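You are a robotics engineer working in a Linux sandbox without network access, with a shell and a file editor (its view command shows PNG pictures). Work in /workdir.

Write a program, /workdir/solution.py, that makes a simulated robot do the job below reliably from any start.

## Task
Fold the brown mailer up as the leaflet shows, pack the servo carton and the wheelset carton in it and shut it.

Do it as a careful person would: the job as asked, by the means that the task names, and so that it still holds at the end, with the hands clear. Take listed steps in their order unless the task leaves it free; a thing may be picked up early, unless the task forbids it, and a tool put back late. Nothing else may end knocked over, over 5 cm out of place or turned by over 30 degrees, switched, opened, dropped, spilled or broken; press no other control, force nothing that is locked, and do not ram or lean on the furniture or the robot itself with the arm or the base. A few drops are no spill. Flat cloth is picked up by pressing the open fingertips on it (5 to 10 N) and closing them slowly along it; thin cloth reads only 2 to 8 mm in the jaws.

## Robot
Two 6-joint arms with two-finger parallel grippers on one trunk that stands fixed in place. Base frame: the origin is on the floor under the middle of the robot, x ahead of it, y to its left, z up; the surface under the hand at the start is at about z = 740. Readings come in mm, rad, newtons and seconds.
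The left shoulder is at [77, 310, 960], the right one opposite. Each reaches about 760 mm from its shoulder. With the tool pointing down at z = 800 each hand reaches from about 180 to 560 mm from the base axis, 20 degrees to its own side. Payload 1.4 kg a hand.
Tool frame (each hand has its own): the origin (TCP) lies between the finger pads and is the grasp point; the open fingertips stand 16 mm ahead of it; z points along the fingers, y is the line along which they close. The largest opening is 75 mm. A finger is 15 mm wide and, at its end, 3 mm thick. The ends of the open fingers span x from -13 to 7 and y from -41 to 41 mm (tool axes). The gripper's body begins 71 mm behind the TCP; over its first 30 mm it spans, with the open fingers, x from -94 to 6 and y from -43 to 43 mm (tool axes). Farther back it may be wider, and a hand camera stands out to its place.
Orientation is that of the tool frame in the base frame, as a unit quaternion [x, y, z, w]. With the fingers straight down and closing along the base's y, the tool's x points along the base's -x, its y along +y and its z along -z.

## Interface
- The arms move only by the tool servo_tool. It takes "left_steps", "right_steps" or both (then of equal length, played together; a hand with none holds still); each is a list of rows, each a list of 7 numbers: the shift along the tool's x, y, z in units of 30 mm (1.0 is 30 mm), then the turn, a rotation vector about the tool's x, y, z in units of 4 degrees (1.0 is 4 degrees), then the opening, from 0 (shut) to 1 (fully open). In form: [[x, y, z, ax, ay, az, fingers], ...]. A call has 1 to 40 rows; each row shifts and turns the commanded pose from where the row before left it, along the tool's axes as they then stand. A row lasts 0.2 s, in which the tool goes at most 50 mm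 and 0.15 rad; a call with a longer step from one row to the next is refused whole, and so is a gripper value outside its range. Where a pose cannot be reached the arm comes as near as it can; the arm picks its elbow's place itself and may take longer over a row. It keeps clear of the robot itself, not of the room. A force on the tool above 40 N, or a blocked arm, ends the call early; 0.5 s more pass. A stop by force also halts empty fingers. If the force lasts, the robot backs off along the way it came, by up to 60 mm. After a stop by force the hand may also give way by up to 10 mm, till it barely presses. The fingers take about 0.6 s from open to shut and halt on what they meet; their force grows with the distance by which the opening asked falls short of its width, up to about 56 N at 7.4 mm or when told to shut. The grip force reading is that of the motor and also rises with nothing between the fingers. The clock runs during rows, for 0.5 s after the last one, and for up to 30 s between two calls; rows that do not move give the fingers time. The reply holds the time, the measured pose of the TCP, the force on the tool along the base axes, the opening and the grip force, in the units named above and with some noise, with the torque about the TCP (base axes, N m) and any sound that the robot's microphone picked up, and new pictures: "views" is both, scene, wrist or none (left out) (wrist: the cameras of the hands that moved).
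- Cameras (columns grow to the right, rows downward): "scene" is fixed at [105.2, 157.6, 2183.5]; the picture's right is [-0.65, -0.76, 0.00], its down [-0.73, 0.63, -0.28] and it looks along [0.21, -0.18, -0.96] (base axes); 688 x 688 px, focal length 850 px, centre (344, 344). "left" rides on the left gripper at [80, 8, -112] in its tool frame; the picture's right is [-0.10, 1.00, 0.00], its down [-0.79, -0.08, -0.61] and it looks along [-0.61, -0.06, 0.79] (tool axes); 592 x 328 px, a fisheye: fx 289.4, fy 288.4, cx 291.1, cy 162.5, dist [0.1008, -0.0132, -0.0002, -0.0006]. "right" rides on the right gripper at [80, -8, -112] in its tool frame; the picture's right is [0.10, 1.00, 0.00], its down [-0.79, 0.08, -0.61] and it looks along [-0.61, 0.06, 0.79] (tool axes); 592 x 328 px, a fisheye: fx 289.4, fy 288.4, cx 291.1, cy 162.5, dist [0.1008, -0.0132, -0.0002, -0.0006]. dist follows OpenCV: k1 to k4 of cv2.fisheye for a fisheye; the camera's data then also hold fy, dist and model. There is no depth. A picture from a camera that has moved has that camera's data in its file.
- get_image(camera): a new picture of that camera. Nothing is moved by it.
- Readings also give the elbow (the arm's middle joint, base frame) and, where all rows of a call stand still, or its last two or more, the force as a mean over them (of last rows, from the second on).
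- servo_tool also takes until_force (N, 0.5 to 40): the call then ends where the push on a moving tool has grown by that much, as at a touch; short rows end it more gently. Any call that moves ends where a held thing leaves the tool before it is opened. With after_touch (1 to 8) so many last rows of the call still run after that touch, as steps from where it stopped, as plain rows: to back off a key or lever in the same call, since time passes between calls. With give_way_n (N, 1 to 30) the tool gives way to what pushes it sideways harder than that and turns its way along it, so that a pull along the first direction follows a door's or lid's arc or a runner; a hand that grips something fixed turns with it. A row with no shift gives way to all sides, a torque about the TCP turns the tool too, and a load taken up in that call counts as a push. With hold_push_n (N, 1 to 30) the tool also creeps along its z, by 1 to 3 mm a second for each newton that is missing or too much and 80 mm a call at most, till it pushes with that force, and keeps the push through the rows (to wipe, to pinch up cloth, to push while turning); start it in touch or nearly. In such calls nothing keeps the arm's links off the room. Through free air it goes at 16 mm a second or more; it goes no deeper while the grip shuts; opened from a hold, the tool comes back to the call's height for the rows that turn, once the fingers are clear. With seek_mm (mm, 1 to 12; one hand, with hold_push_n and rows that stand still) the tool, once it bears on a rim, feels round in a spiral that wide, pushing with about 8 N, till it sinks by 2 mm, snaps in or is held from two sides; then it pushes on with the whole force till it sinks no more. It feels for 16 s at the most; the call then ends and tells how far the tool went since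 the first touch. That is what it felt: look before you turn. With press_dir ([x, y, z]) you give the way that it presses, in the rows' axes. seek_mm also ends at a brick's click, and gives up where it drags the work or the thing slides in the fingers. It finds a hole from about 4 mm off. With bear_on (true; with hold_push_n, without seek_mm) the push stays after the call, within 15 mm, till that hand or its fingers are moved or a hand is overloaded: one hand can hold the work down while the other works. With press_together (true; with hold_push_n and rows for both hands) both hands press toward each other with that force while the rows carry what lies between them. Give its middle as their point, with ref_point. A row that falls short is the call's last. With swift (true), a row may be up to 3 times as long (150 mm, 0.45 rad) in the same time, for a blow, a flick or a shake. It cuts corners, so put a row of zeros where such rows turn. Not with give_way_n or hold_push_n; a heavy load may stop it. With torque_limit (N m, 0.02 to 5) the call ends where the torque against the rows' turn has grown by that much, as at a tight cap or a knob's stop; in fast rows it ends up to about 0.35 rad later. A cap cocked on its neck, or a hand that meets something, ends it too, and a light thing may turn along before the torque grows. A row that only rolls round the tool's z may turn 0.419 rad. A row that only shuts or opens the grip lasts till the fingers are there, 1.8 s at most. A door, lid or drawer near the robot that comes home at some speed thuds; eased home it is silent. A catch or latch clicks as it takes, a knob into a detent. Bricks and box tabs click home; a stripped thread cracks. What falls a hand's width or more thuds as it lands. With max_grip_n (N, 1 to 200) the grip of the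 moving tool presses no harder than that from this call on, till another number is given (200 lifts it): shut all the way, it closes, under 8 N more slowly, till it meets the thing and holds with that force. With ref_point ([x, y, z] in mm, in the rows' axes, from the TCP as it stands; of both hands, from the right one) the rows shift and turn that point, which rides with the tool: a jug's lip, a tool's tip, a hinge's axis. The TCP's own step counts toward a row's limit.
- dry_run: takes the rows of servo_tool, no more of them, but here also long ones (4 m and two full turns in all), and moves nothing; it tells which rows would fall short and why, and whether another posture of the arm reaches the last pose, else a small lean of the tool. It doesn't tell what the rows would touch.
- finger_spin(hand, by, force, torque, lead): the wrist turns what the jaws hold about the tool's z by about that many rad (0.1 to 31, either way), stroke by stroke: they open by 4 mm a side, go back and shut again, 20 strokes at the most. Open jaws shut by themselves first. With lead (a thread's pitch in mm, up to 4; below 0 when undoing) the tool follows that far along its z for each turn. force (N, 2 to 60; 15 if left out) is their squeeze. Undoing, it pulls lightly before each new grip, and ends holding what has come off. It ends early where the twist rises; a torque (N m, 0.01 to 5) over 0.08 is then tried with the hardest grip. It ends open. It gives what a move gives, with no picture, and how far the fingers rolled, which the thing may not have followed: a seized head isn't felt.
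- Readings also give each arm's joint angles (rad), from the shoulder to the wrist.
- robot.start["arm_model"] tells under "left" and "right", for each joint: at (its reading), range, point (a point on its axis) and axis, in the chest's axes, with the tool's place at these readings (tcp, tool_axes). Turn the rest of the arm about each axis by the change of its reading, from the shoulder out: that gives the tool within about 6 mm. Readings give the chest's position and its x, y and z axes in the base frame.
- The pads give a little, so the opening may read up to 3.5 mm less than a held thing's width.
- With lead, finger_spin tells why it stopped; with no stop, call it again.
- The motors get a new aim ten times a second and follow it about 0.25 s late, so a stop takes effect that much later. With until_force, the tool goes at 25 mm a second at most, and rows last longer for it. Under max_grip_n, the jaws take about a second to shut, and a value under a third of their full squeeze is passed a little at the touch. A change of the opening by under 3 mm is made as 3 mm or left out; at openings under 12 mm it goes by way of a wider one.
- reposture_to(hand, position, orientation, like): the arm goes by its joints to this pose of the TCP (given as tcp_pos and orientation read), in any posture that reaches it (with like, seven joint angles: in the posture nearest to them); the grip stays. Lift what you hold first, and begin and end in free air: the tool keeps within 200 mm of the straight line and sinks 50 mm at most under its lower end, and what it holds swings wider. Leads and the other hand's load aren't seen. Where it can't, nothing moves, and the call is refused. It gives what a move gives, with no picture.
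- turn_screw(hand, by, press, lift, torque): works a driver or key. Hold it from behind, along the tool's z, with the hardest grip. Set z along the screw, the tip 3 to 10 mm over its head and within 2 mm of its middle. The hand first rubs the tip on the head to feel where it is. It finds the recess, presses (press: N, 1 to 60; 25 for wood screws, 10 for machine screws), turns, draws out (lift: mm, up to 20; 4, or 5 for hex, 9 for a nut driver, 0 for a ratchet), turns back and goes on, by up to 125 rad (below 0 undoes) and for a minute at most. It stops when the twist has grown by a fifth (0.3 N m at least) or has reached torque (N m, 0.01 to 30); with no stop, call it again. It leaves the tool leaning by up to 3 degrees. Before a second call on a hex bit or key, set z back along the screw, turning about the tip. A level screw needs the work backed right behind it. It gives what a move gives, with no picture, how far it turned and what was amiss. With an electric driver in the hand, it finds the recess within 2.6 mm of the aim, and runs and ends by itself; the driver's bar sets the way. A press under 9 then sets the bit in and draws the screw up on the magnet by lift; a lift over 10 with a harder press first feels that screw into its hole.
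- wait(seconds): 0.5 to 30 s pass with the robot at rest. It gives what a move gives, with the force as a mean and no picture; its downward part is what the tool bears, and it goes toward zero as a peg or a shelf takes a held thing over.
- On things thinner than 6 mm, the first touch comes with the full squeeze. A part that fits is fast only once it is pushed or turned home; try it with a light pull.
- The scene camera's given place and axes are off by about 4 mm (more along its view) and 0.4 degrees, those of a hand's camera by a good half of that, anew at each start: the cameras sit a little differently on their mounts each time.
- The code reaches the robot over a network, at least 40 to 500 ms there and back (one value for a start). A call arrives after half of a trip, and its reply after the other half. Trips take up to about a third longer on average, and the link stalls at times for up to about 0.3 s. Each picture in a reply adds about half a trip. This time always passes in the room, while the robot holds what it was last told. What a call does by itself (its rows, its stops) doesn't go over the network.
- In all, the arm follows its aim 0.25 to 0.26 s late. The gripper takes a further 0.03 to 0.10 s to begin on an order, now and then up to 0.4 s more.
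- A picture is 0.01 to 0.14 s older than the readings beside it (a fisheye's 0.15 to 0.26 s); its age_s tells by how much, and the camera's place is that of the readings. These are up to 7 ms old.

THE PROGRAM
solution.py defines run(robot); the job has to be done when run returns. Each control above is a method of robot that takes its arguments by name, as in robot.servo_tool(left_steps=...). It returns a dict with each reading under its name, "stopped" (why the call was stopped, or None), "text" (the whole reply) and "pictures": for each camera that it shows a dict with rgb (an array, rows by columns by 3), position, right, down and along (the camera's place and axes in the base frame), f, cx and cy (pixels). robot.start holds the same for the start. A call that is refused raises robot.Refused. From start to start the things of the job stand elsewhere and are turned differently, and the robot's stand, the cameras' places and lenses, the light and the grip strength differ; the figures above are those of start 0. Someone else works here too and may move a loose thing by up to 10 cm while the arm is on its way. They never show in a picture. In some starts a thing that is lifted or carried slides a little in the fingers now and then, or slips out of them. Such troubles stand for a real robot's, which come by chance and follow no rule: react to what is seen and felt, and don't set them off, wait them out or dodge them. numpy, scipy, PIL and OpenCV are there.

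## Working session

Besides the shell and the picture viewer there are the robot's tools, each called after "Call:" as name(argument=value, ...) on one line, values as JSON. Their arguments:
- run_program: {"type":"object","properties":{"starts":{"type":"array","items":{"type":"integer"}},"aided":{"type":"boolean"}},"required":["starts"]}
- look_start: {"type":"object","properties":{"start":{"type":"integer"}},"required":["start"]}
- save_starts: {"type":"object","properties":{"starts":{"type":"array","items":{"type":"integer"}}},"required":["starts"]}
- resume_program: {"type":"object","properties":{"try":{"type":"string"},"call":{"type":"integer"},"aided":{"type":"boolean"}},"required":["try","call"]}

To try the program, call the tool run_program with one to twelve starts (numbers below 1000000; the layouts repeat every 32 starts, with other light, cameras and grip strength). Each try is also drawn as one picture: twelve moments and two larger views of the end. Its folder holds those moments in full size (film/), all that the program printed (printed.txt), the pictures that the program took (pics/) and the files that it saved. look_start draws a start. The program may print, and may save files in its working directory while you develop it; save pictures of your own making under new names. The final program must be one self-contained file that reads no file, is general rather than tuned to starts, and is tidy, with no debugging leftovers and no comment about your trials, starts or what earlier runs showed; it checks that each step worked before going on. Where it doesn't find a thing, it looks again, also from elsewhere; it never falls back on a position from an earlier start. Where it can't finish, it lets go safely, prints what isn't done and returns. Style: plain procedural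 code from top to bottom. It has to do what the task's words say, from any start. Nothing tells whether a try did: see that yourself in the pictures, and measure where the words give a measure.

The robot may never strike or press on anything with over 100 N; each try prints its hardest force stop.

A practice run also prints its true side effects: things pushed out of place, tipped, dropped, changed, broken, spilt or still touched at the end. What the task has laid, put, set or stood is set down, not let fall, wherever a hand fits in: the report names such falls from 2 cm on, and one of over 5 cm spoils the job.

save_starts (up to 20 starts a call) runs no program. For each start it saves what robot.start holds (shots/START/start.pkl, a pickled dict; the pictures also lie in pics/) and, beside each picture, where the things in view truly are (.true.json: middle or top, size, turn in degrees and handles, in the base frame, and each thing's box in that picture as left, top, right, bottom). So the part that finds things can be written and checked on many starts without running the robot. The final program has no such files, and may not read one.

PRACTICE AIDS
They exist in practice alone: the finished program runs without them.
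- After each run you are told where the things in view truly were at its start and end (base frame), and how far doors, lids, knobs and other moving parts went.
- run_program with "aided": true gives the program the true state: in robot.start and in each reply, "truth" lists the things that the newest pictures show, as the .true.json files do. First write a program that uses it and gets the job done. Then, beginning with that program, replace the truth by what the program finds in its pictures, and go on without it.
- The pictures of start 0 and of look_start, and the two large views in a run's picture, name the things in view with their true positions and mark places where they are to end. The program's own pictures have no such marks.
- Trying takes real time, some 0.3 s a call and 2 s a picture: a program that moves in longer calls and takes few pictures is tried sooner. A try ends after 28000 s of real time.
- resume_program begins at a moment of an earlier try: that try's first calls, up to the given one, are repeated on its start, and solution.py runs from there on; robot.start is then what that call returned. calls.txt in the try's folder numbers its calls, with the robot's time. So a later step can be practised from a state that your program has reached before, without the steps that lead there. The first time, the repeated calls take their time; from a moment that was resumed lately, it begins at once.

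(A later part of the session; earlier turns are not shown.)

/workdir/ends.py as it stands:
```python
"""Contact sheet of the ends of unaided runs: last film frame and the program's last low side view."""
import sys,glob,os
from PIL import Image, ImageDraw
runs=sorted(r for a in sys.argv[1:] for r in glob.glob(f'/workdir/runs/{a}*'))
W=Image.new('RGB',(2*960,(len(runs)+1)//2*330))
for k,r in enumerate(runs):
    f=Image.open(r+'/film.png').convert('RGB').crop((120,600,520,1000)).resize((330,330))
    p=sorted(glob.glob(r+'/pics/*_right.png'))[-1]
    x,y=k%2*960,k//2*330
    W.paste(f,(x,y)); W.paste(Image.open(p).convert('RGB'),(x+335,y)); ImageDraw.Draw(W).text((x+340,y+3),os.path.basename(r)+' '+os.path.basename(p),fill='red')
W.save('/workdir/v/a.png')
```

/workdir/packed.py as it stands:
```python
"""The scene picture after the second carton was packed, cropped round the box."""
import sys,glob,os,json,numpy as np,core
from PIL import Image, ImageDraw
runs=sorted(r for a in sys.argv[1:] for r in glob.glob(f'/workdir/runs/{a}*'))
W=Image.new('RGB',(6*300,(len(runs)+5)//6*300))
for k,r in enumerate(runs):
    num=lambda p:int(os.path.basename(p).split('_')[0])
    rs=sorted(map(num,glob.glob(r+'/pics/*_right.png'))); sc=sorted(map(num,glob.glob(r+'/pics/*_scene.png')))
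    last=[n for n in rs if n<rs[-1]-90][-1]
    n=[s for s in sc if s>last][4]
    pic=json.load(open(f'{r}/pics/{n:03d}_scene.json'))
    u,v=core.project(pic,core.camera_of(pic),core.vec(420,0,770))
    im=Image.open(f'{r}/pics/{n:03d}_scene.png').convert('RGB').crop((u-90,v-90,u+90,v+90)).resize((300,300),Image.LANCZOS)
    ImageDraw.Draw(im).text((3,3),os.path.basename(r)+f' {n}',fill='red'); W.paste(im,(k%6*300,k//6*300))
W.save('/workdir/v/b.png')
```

```bash
cd /workdir && for d in runs/102_* runs/103_*; do echo "== $d"; ls $d/pics | grep png | sed 's/.png//; s/_scene/s/; s/_left/L/; s/_right/R/' | awk '{n=$1+0; if(n>=340) printf "%s ", $1} END{print ""}'; done
```

```text
== runs/102_start6031
345s 374s 379s 386s 429s 431L 436s 439s 442s 447s 448s 450R 455s 458s 461s 466s 467s 468s 472s 478s 483s 503s 504s 507s 512s 534s 538s 544s 550s 570s 571s 577s 580s 588s 610s 612R 614R 
== runs/102_start6038
342s 347s 354s 387s 389L 394s 397s 400s 405s 406s 408R 413s 416s 419s 424s 425s 426s 430s 436s 438s 458s 459s 462s 468s 491s 495s 501s 507s 528s 529s 535s 538s 546s 569s 571R 573R 
== runs/102_start6042
350s 355s 362s 394s 396L 401s 404s 407s 412s 413s 415L 418R 423s 426s 429s 434s 435s 437R 439s 443s 449s 455s 475s 476s 479s 485s 507s 511s 517s 519s 540s 541s 547s 551s 557s 560s 568s 594s 596R 598R 
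== runs/102_start6049
342s 347s 354s 386s 388L 393s 396s 399s 404s 405s 407R 409s 411R 416s 419s 422s 427s 428s 429s 433s 439s 441s 461s 462s 465s 470s 491s 495s 501s 503s 523s 524s 530s 533s 541s 563s 565R 567R 
== runs/102_start6051
352s 357s 364s 406s 408L 413s 416s 419s 424s 425s 427R 432s 435s 438s 443s 444s 445s 449s 455s 461s 482s 483s 486s 491s 513s 517s 523s 525s 546s 547s 553s 556s 564s 586s 588R 590R 
== runs/102_start6055
345s 376s 378L 383s 386s 389s 394s 395s 397R 402s 405s 408s 413s 414s 415s 419s 425s 427s 447s 448s 451s 455s 478s 482s 488s 492s 512s 513s 519s 522s 530s 558s 560R 562R 
== runs/103_start7010
351s 356s 363s 395s 397L 402s 405s 408s 413s 414s 416R 421s 424s 427s 432s 433s 434s 438s 444s 450s 470s 471s 474s 480s 501s 505s 511s 513s 533s 534s 540s 543s 551s 577s 579R 581R 
== runs/103_start7013
347s 352s 359s 391s 393L 398s 401s 404s 409s 410s 412R 417s 420s 423s 428s 429s 430s 434s 440s 446s 466s 467s 470s 475s 497s 501s 507s 513s 533s 534s 540s 543s 551s 578s 580R 582R 
== runs/103_start7014
358s 363s 370s 401s 403L 408s 411s 414s 419s 420s 422R 427s 430s 433s 438s 439s 440s 444s 450s 452s 472s 473s 476s 482s 503s 507s 513s 519s 539s 540s 546s 549s 557s 585s 587R 589R 
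== runs/103_start7017
341s 348s 380s 382L 387s 390s 393s 398s 399s 401R 406s 409s 412s 417s 418s 419s 423s 429s 435s 455s 456s 459s 464s 487s 491s 497s 499s 520s 521s 527s 530s 538s 566s 568R 570R 
== runs/103_start7019
340s 345s 352s 394s 396L 401s 404s 407s 412s 413s 415R 420s 423s 426s 431s 432s 433s 437s 443s 449s 469s 470s 473s 479s 500s 504s 510s 514s 534s 535s 541s 544s 552s 578s 580R 582R 
== runs/103_start7033
354s 359s 366s 399s 401L 406s 409s 412s 417s 418s 420R 425s 428s 431s 436s 437s 438s 442s 448s 453s 473s 474s 477s 483s 505s 506s 509s 514s 536s 540s 546s 548s 568s 569s 575s 578s 586s 612s 614R 616R 
```

Call:
run_program(starts=[7018,7020,7022,7025,7026,7031])

```text
start 7018: the program ran to its end; ended at 1012 s after 547 calls; force stops 0; side effects: none; picture: runs/104_start7018/film.png
truly, at the start (base frame, mm): brown mailer middle [396.0, -86.0, 741.0], turned -64.0 degrees; servo carton middle [446.0, 223.0, 750.0], turned -5.0 degrees; brown mailer inside top [399.0, -84.0, 743.0], turned -64.0 degrees; wheelset carton middle [441.0, -360.0, 749.0], turned 142.0 degrees; brown mailer left wall top middle [327.0, 55.0, 741.0], turned to 0.0 degrees (shut 90.0, open 0.0); brown mailer left inner wall middle [311.0, 87.0, 741.0], turned to 0.0 degrees (shut 90.0, open 0.0); brown mailer left outer wall middle [342.0, 23.0, 741.0], turned to -0.0 degrees (shut 90.0, open 0.0); brown mailer left back ear middle [424.0, 49.0, 741.0], turned to 0.0 degrees (shut 90.0, open 0.0); brown mailer left front ear middle [271.0, -25.0, 741.0], turned to -0.0 degrees (shut 90.0, open 0.0); brown mailer left lid wing middle [505.0, 80.0, 741.0], turned to 0.0 degrees (shut 90.0, open 0.0); brown mailer back wall middle [473.0, -48.0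, 741.0], turned to -0.0 degrees (shut 90.0, open 0.0); brown mailer front wall middle [318.0, -124.0, 741.0], turned to 0.0 degrees (shut 90.0, open 0.0); brown mailer lid middle [550.0, -11.0, 741.0], turned to -0.0 degrees (shut 90.0, open 0.0); brown mailer right back ear middle [520.0, -146.0, 741.0], turned to 0.0 degrees (shut 90.0, open 0.0); brown mailer right outer wall middle [449.0, -195.0, 741.0], turned to -0.0 degrees (shut 90.0, open 0.0); brown mailer right front ear middle [367.0, -221.0, 741.0], turned to -0.0 degrees (shut 90.0, open 0.0)
truly, at the end (base frame, mm): brown mailer middle [420.0, 0.0, 741.0], turned -90.0 degrees; servo carton middle [419.0, 28.0, 753.0], turned 0.0 degrees
truly, parts that move: brown mailer left wall top turns from 90 (shut) to 0 (open) degrees: 0 at the start, 0 to 88.2 on the way, 86.9 at the end; brown mailer left inner wall turns from 90 (shut) to 0 (open) degrees: 0 at the start, 0 to 123.7 on the way, 92.4 at the end; brown mailer left outer wall turns from 90 (shut) to 0 (open) degrees: -0 at the start, -0 to 90.5 on the way, 89.6 at the end; brown mailer left back ear turns from 90 (shut) to 0 (open) degrees: 0 at the start, -0.9 to 150.7 on the way, 89.5 at the end; brown mailer left front ear turns from 90 (shut) to 0 (open) degrees: -0 at the start, -6.8 to 151.9 on the way, 89.5 at the end; brown mailer left lid wing turns from 90 (shut) to 0 (open) degrees: 0 at the start, 0 to 159 on the way, 93.7 at the end; brown mailer back wall turns from 90 (shut) to 0 (open) degrees: -0 at the start, -0 to 138.3 on the way, 91 at the end; brown mailer front wall turns from 90 (shut) to 0 (open) degrees: 0 at the start, 0 to 138.2 on the way, 89.3 at the end
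Done: the mailer is folded, packed and shut.

start 7020: the program ran to its end; ended at 1090 s after 562 calls; force stops 1, the hardest at 41 N; side effects: none; picture: runs/104_start7020/film.png
truly, at the start (base frame, mm): brown mailer middle [447.0, -134.0, 741.0], turned -71.0 degrees; servo carton middle [408.0, 255.0, 750.0], turned 43.0 degrees; brown mailer inside top [451.0, -133.0, 743.0], turned -71.0 degrees; wheelset carton middle [438.0, -392.0, 749.0], turned 144.0 degrees; brown mailer left inner wall middle [385.0, 48.0, 741.0], turned to 0.0 degrees (shut 90.0, open 0.0); brown mailer left wall top middle [396.0, 14.0, 741.0], turned to 0.0 degrees (shut 90.0, open 0.0); brown mailer left outer wall middle [408.0, -20.0, 741.0], turned to -0.0 degrees (shut 90.0, open 0.0); brown mailer left front ear middle [331.0, -59.0, 741.0], turned to -0.0 degrees (shut 90.0, open 0.0); brown mailer right front ear middle [401.0, -265.0, 741.0], turned to -0.0 degrees (shut 90.0, open 0.0); brown mailer front wall middle [365.0, -162.0, 741.0], turned to 0.0 degrees (shut 90.0, open 0.0); brown mailer left back ear middle [492.0, -4.0, 741.0], turned to 0.0 degrees (shut 90.0, open 0.0); brown mailer right outer wall middle [486.0, -249.0, 741.0], turned to -0.0 degrees (shut 90.0, open 0.0); brown mailer right wall top middle [497.0, -283.0, 741.0], turned to 0.0 degrees (shut 90.0, open 0.0); brown mailer right inner wall middle [509.0, -316.0, 741.0], turned to 0.0 degrees (shut 90.0, open 0.0); brown mailer left lid wing middle [577.0, 17.0, 741.0], turned to 0.0 degrees (shut 90.0, open 0.0); brown mailer back wall middle [529.0, -106.0, 741.0], turned to -0.0 degrees (shut 90.0, open 0.0)
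truly, at the end (base frame, mm): brown mailer middle [421.0, -4.0, 741.0], turned -91.0 degrees; servo carton middle [417.0, 23.0, 753.0], turned 0.0 degrees
truly, parts that move: brown mailer left inner wall turns from 90 (shut) to 0 (open) degrees: 0 at the start, 0 to 117 on the way, 85.7 at the end; brown mailer left wall top turns from 90 (shut) to 0 (open) degrees: 0 at the start, 0 to 95 on the way, 93.7 at the end; brown mailer left outer wall turns from 90 (shut) to 0 (open) degrees: -0 at the start, -0 to 90.4 on the way, 89.6 at the end; brown mailer left front ear turns from 90 (shut) to 0 (open) degrees: -0 at the start, -9.5 to 151.5 on the way, 89.5 at the end; brown mailer right front ear turns from 90 (shut) to 0 (open) degrees: -0 at the start, -9.5 to 150.3 on the way, 89.5 at the end; brown mailer front wall turns from 90 (shut) to 0 (open) degrees: 0 at the start, -0.1 to 139.5 on the way, 89.3 at the end; brown mailer left back ear turns from 90 (shut) to 0 (open) degrees: 0 at the start, -0.9 to 160.5 on the way, 89.5 at the end; brown mailer right outer wall turns from 90 (shut) to 0 (open) degrees: -0 at the start, -0.1 to 90.4 on the way, 89.6 at the end
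Done: the mailer is folded, packed and shut.

start 7022: the program ran to its end; ended at 1074 s after 538 calls; force stops 0; side effects: none; picture: runs/104_start7022/film.png
truly, at the start (base frame, mm): brown mailer middle [409.0, -73.0, 741.0], turned -67.0 degrees; servo carton middle [427.0, 277.0, 750.0], turned -175.0 degrees; brown mailer inside top [413.0, -71.0, 743.0], turned -67.0 degrees; wheelset carton middle [406.0, -415.0, 749.0], turned -91.0 degrees; brown mailer left inner wall middle [334.0, 104.0, 741.0], turned to 0.0 degrees (shut 90.0, open 0.0); brown mailer left wall top middle [348.0, 72.0, 741.0], turned to 0.0 degrees (shut 90.0, open 0.0); brown mailer left outer wall middle [362.0, 38.0, 741.0], turned to -0.0 degrees (shut 90.0, open 0.0); brown mailer left front ear middle [288.0, -6.0, 741.0], turned to -0.0 degrees (shut 90.0, open 0.0); brown mailer left back ear middle [445.0, 60.0, 741.0], turned to 0.0 degrees (shut 90.0, open 0.0); brown mailer front wall middle [330.0, -106.0, 741.0], turned to 0.0 degrees (shut 90.0, open 0.0); brown mailer left lid wing middle [528.0, 87.0, 741.0], turned to 0.0 degrees (shut 90.0, open 0.0); brown mailer back wall middle [489.0, -39.0, 741.0], turned to -0.0 degrees (shut 90.0, open 0.0); brown mailer lid middle [567.0, -6.0, 741.0], turned to -0.0 degrees (shut 90.0, open 0.0); brown mailer right front ear middle [373.0, -206.0, 741.0], turned to -0.0 degrees (shut 90.0, open 0.0); brown mailer right outer wall middle [456.0, -185.0, 741.0], turned to -0.0 degrees (shut 90.0, open 0.0); brown mailer right back ear middle [530.0, -140.0, 741.0], turned to 0.0 degrees (shut 90.0, open 0.0)
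truly, at the end (base frame, mm): brown mailer middle [408.0, 7.0, 741.0], turned -89.0 degrees; servo carton middle [409.0, 33.0, 753.0], turned -179.0 degrees
truly, parts that move: brown mailer left inner wall turns from 90 (shut) to 0 (open) degrees: 0 at the start, 0 to 123.7 on the way, 92.7 at the end; brown mailer left wall top turns from 90 (shut) to 0 (open) degrees: 0 at the start, 0 to 87.9 on the way, 86.6 at the end; brown mailer left outer wall turns from 90 (shut) to 0 (open) degrees: -0 at the start, -0 to 90.5 on the way, 89.6 at the end; brown mailer left front ear turns from 90 (shut) to 0 (open) degrees: -0 at the start, -8.5 to 150.7 on the way, 89.5 at the end; brown mailer left back ear turns from 90 (shut) to 0 (open) degrees: 0 at the start, -0.9 to 152 on the way, 89.5 at the end; brown mailer front wall turns from 90 (shut) to 0 (open) degrees: 0 at the start, 0 to 91.9 on the way, 89.3 at the end; brown mailer left lid wing turns from 90 (shut) to 0 (open) degrees: 0 at the start, 0 to 159.5 on the way, 94.1 at the end; brown mailer back wall turns from 90 (shut) to 0 (open) degrees: -0 at the start, -0 to 138.2 on the way, 91 at the end
Done: the mailer is folded, packed and shut.

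start 7025: the program ran to its end; ended at 1280 s after 569 calls; force stops 0; side effects: none; picture: runs/104_start7025/film.png
truly, at the start (base frame, mm): brown mailer middle [456.0, -42.0, 741.0], turned -73.0 degrees; servo carton middle [500.0, 311.0, 750.0], turned 66.0 degrees; brown mailer inside top [459.0, -41.0, 743.0], turned -73.0 degrees; wheelset carton middle [540.0, -382.0, 749.0], turned -116.0 degrees; brown mailer left front ear middle [342.0, 37.0, 741.0], turned to -0.0 degrees (shut 90.0, open 0.0); brown mailer left inner wall middle [398.0, 141.0, 741.0], turned to 0.0 degrees (shut 90.0, open 0.0); brown mailer left wall top middle [409.0, 108.0, 741.0], turned to 0.0 degrees (shut 90.0, open 0.0); brown mailer left outer wall middle [420.0, 74.0, 741.0], turned to -0.0 degrees (shut 90.0, open 0.0); brown mailer front wall middle [373.0, -68.0, 741.0], turned to 0.0 degrees (shut 90.0, open 0.0); brown mailer left back ear middle [504.0, 87.0, 741.0], turned to 0.0 degrees (shut 90.0, open 0.0); brown mailer back wall middle [538.0, -16.0, 741.0], turned to -0.0 degrees (shut 90.0, open 0.0); brown mailer right front ear middle [407.0, -171.0, 741.0], turned to -0.0 degrees (shut 90.0, open 0.0); brown mailer left lid wing middle [589.0, 105.0, 741.0], turned to 0.0 degrees (shut 90.0, open 0.0); brown mailer right inner wall middle [513.0, -225.0, 741.0], turned to 0.0 degrees (shut 90.0, open 0.0); brown mailer right outer wall middle [492.0, -158.0, 741.0], turned to -0.0 degrees (shut 90.0, open 0.0); brown mailer right wall top middle [502.0, -192.0, 741.0], turned to 0.0 degrees (shut 90.0, open 0.0)
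truly, at the end (base frame, mm): brown mailer middle [430.0, 2.0, 741.0], turned -92.0 degrees; servo carton middle [433.0, 29.0, 753.0], turned -1.0 degrees
truly, parts that move: brown mailer left front ear turns from 90 (shut) to 0 (open) degrees: -0 at the start, -3.4 to 153.7 on the way, 89.5 at the end; brown mailer left inner wall turns from 90 (shut) to 0 (open) degrees: 0 at the start, 0 to 122.6 on the way, 93 at the end; brown mailer left wall top turns from 90 (shut) to 0 (open) degrees: 0 at the start, 0 to 87.7 on the way, 86.4 at the end; brown mailer left outer wall turns from 90 (shut) to 0 (open) degrees: -0 at the start, -0.1 to 90.4 on the way, 89.6 at the end; brown mailer front wall turns from 90 (shut) to 0 (open) degrees: 0 at the start, -0.1 to 136.3 on the way, 89.2 at the end; brown mailer left back ear turns from 90 (shut) to 0 (open) degrees: 0 at the start, -0.9 to 149.4 on the way, 89.5 at the end; brown mailer back wall turns from 90 (shut) to 0 (open) degrees: -0 at the start, -0 to 138.6 on the way, 91 at the end; brown mailer right front ear turns from 90 (shut) to 0 (open) degrees: -0 at the start, -3.4 to 151.8 on the way, 89.5 at the end
Done: the mailer is folded, packed and shut.

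start 7026: the program ran to its end; ended at 1140 s after 558 calls; force stops 1, the hardest at 40 N; side effects: none; picture: runs/104_start7026/film.png
truly, at the start (base frame, mm): brown mailer middle [473.0, -92.0, 741.0], turned -16.0 degrees; servo carton middle [474.0, 339.0, 750.0], turned -72.0 degrees; brown mailer inside top [475.0, -88.0, 743.0], turned -16.0 degrees; wheelset carton middle [429.0, -286.0, 749.0], turned -13.0 degrees; brown mailer left inner wall middle [289.0, -40.0, 741.0], turned to -0.0 degrees (shut 90.0, open 0.0); brown mailer left back ear middle [392.0, 19.0, 741.0], turned to 0.0 degrees (shut 90.0, open 0.0); brown mailer left lid wing middle [423.0, 100.0, 741.0], turned to 0.0 degrees (shut 90.0, open 0.0); brown mailer left wall top middle [323.0, -49.0, 741.0], turned to -0.0 degrees (shut 90.0, open 0.0); brown mailer left outer wall middle [357.0, -59.0, 741.0], turned to -0.0 degrees (shut 90.0, open 0.0); brown mailer left front ear middle [346.0, -144.0, 741.0], turned to -0.0 degrees (shut 90.0, open 0.0); brown mailer lid middle [520.0, 73.0, 741.0], turned to -0.0 degrees (shut 90.0, open 0.0); brown mailer back wall middle [497.0, -9.0, 741.0], turned to -0.0 degrees (shut 90.0, open 0.0); brown mailer tuck flap middle [542.0, 151.0, 741.0], turned to -0.0 degrees (shut 90.0, open 0.0); brown mailer front wall middle [450.0, -175.0, 741.0], turned to 0.0 degrees (shut 90.0, open 0.0)
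truly, at the end (base frame, mm): brown mailer middle [423.0, -2.0, 741.0], turned -92.0 degrees; servo carton middle [424.0, 24.0, 753.0], turned 0.0 degrees
truly, parts that move: brown mailer left inner wall turns from 90 (shut) to 0 (open) degrees: -0 at the start, -0 to 116 on the way, 92 at the end; brown mailer left back ear turns from 90 (shut) to 0 (open) degrees: 0 at the start, -0.9 to 149.8 on the way, 89.5 at the end; brown mailer left lid wing turns from 90 (shut) to 0 (open) degrees: 0 at the start, 0 to 156.6 on the way, 92.2 at the end; brown mailer left wall top turns from 90 (shut) to 0 (open) degrees: -0 at the start, -0 to 88.6 on the way, 87.4 at the end; brown mailer left outer wall turns from 90 (shut) to 0 (open) degrees: -0 at the start, -0 to 90.4 on the way, 89.6 at the end; brown mailer left front ear turns from 90 (shut) to 0 (open) degrees: -0 at the start, -5.6 to 147.8 on the way, 89.5 at the end; brown mailer lid turns from 90 (shut) to 0 (open) degrees: -0 at the start, -10.2 to 91.5 on the way, 91.5 at the end; brown mailer back wall turns from 90 (shut) to 0 (open) degrees: -0 at the start, -0 to 138.2 on the way, 91 at the end
Done: the mailer is folded, packed and shut.

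start 7031: the program ran to its end; ended at 1186 s after 553 calls; force stops 0; side effects: none; picture: runs/104_start7031/film.png
truly, at the start (base frame, mm): brown mailer middle [453.0, -95.0, 741.0], turned -56.0 degrees; servo carton middle [505.0, 189.0, 750.0], turned -114.0 degrees; brown mailer inside top [457.0, -92.0, 743.0], turned -56.0 degrees; wheelset carton middle [444.0, -339.0, 749.0], turned 102.0 degrees; brown mailer front wall middle [382.0, -142.0, 741.0], turned to 0.0 degrees (shut 90.0, open 0.0); brown mailer right front ear middle [443.0, -232.0, 741.0], turned to -0.0 degrees (shut 90.0, open 0.0); brown mailer left front ear middle [322.0, -51.0, 741.0], turned to -0.0 degrees (shut 90.0, open 0.0); brown mailer right outer wall middle [520.0, -195.0, 741.0], turned to -0.0 degrees (shut 90.0, open 0.0); brown mailer right wall top middle [540.0, -225.0, 741.0], turned to 0.0 degrees (shut 90.0, open 0.0); brown mailer right inner wall middle [560.0, -255.0, 741.0], turned to 0.0 degrees (shut 90.0, open 0.0); brown mailer left outer wall middle [387.0, 6.0, 741.0], turned to -0.0 degrees (shut 90.0, open 0.0); brown mailer left wall top middle [367.0, 36.0, 741.0], turned to 0.0 degrees (shut 90.0, open 0.0); brown mailer back wall middle [526.0, -47.0, 741.0], turned to -0.0 degrees (shut 90.0, open 0.0); brown mailer right back ear middle [584.0, -138.0, 741.0], turned to 0.0 degrees (shut 90.0, open 0.0); brown mailer left inner wall middle [347.0, 66.0, 741.0], turned to 0.0 degrees (shut 90.0, open 0.0); brown mailer left back ear middle [464.0, 43.0, 741.0], turned to 0.0 degrees (shut 90.0, open 0.0)
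truly, at the end (base frame, mm): brown mailer middle [430.0, 5.0, 741.0], turned -90.0 degrees; servo carton middle [432.0, 31.0, 753.0], turned -179.0 degrees
truly, parts that move: brown mailer front wall turns from 90 (shut) to 0 (open) degrees: 0 at the start, -0.1 to 138 on the way, 89.3 at the end; brown mailer right front ear turns from 90 (shut) to 0 (open) degrees: -0 at the start, -6.4 to 157.5 on the way, 89.5 at the end; brown mailer left front ear turns from 90 (shut) to 0 (open) degrees: -0 at the start, -6.4 to 151.2 on the way, 89.5 at the end; brown mailer right outer wall turns from 90 (shut) to 0 (open) degrees: -0 at the start, -0 to 90.5 on the way, 89.6 at the end; brown mailer right wall top turns from 90 (shut) to 0 (open) degrees: 0 at the start, -0.3 to 98.9 on the way, 89.3 at the end; brown mailer right inner wall turns from 90 (shut) to 0 (open) degrees: 0 at the start, 0 to 104.4 on the way, 90.1 at the end; brown mailer left outer wall turns from 90 (shut) to 0 (open) degrees: -0 at the start, -0 to 90.4 on the way, 89.6 at the end; brown mailer left wall top turns from 90 (shut) to 0 (open) degrees: 0 at the start, 0 to 89.4 on the way, 88 at the end
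Done: the mailer is folded, packed and shut.
```

```bash
cd /workdir && python3 ends.py 104 && python3 packed.py 104 && cmp solution.py final102.py && echo same; for s in 7020 7026; do echo == $s; grep -vE '^[0-9]+ [0-9.]+ s (servo_tool|get_image|wait|dry_run)$' runs/104_start$s/calls.txt | head; done
```

```text
same
== 7020
371 741.4 s reposture_to
376 749.7 s reposture_to
== 7026
366 776.0 s reposture_to
371 784.8 s reposture_to
550 1117.9 s reposture_to
552 1125.1 s reposture_to
```

View /workdir/v/a.png

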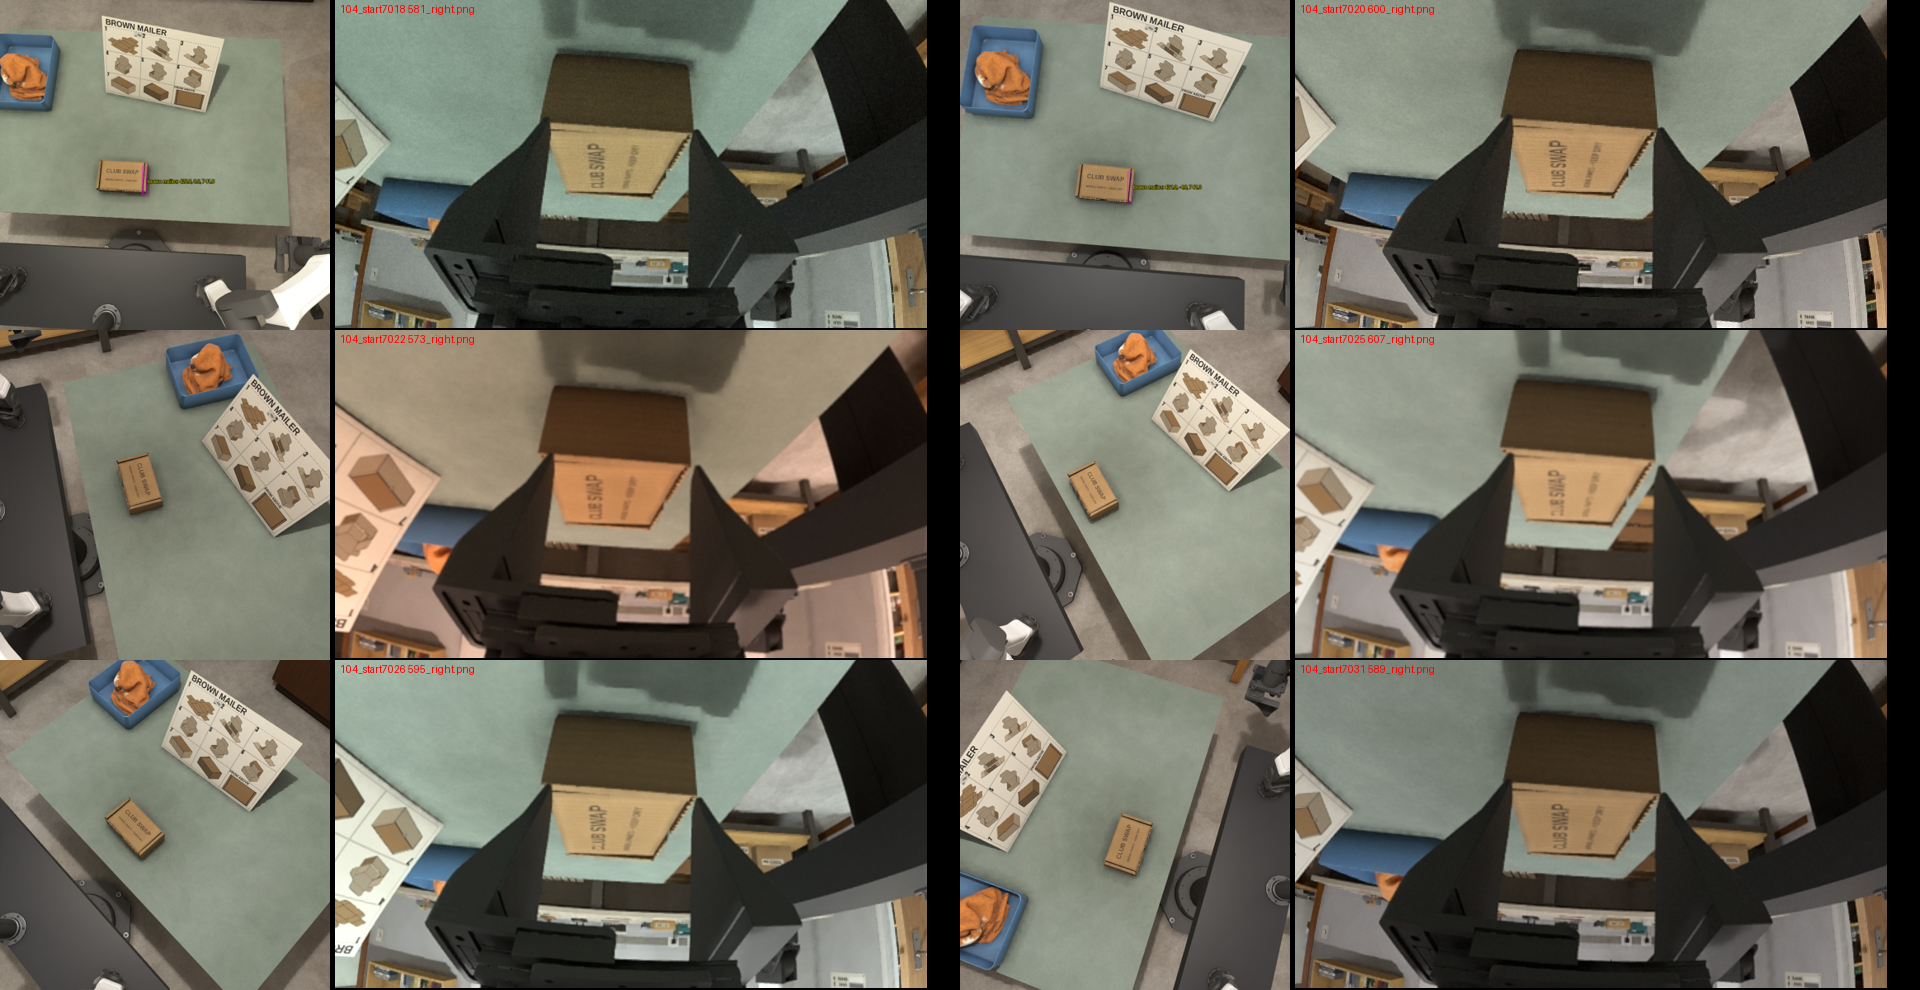

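View /workdir/v/b.png

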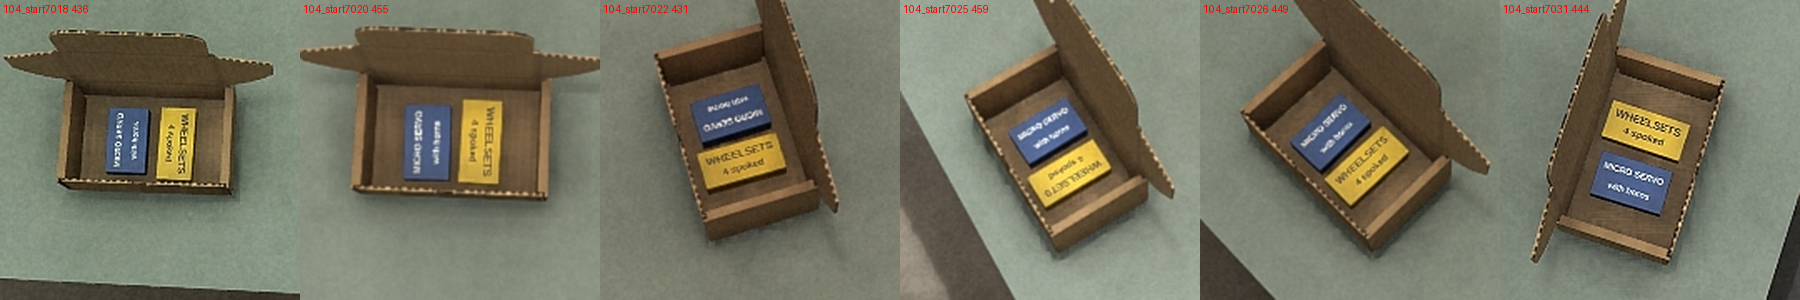

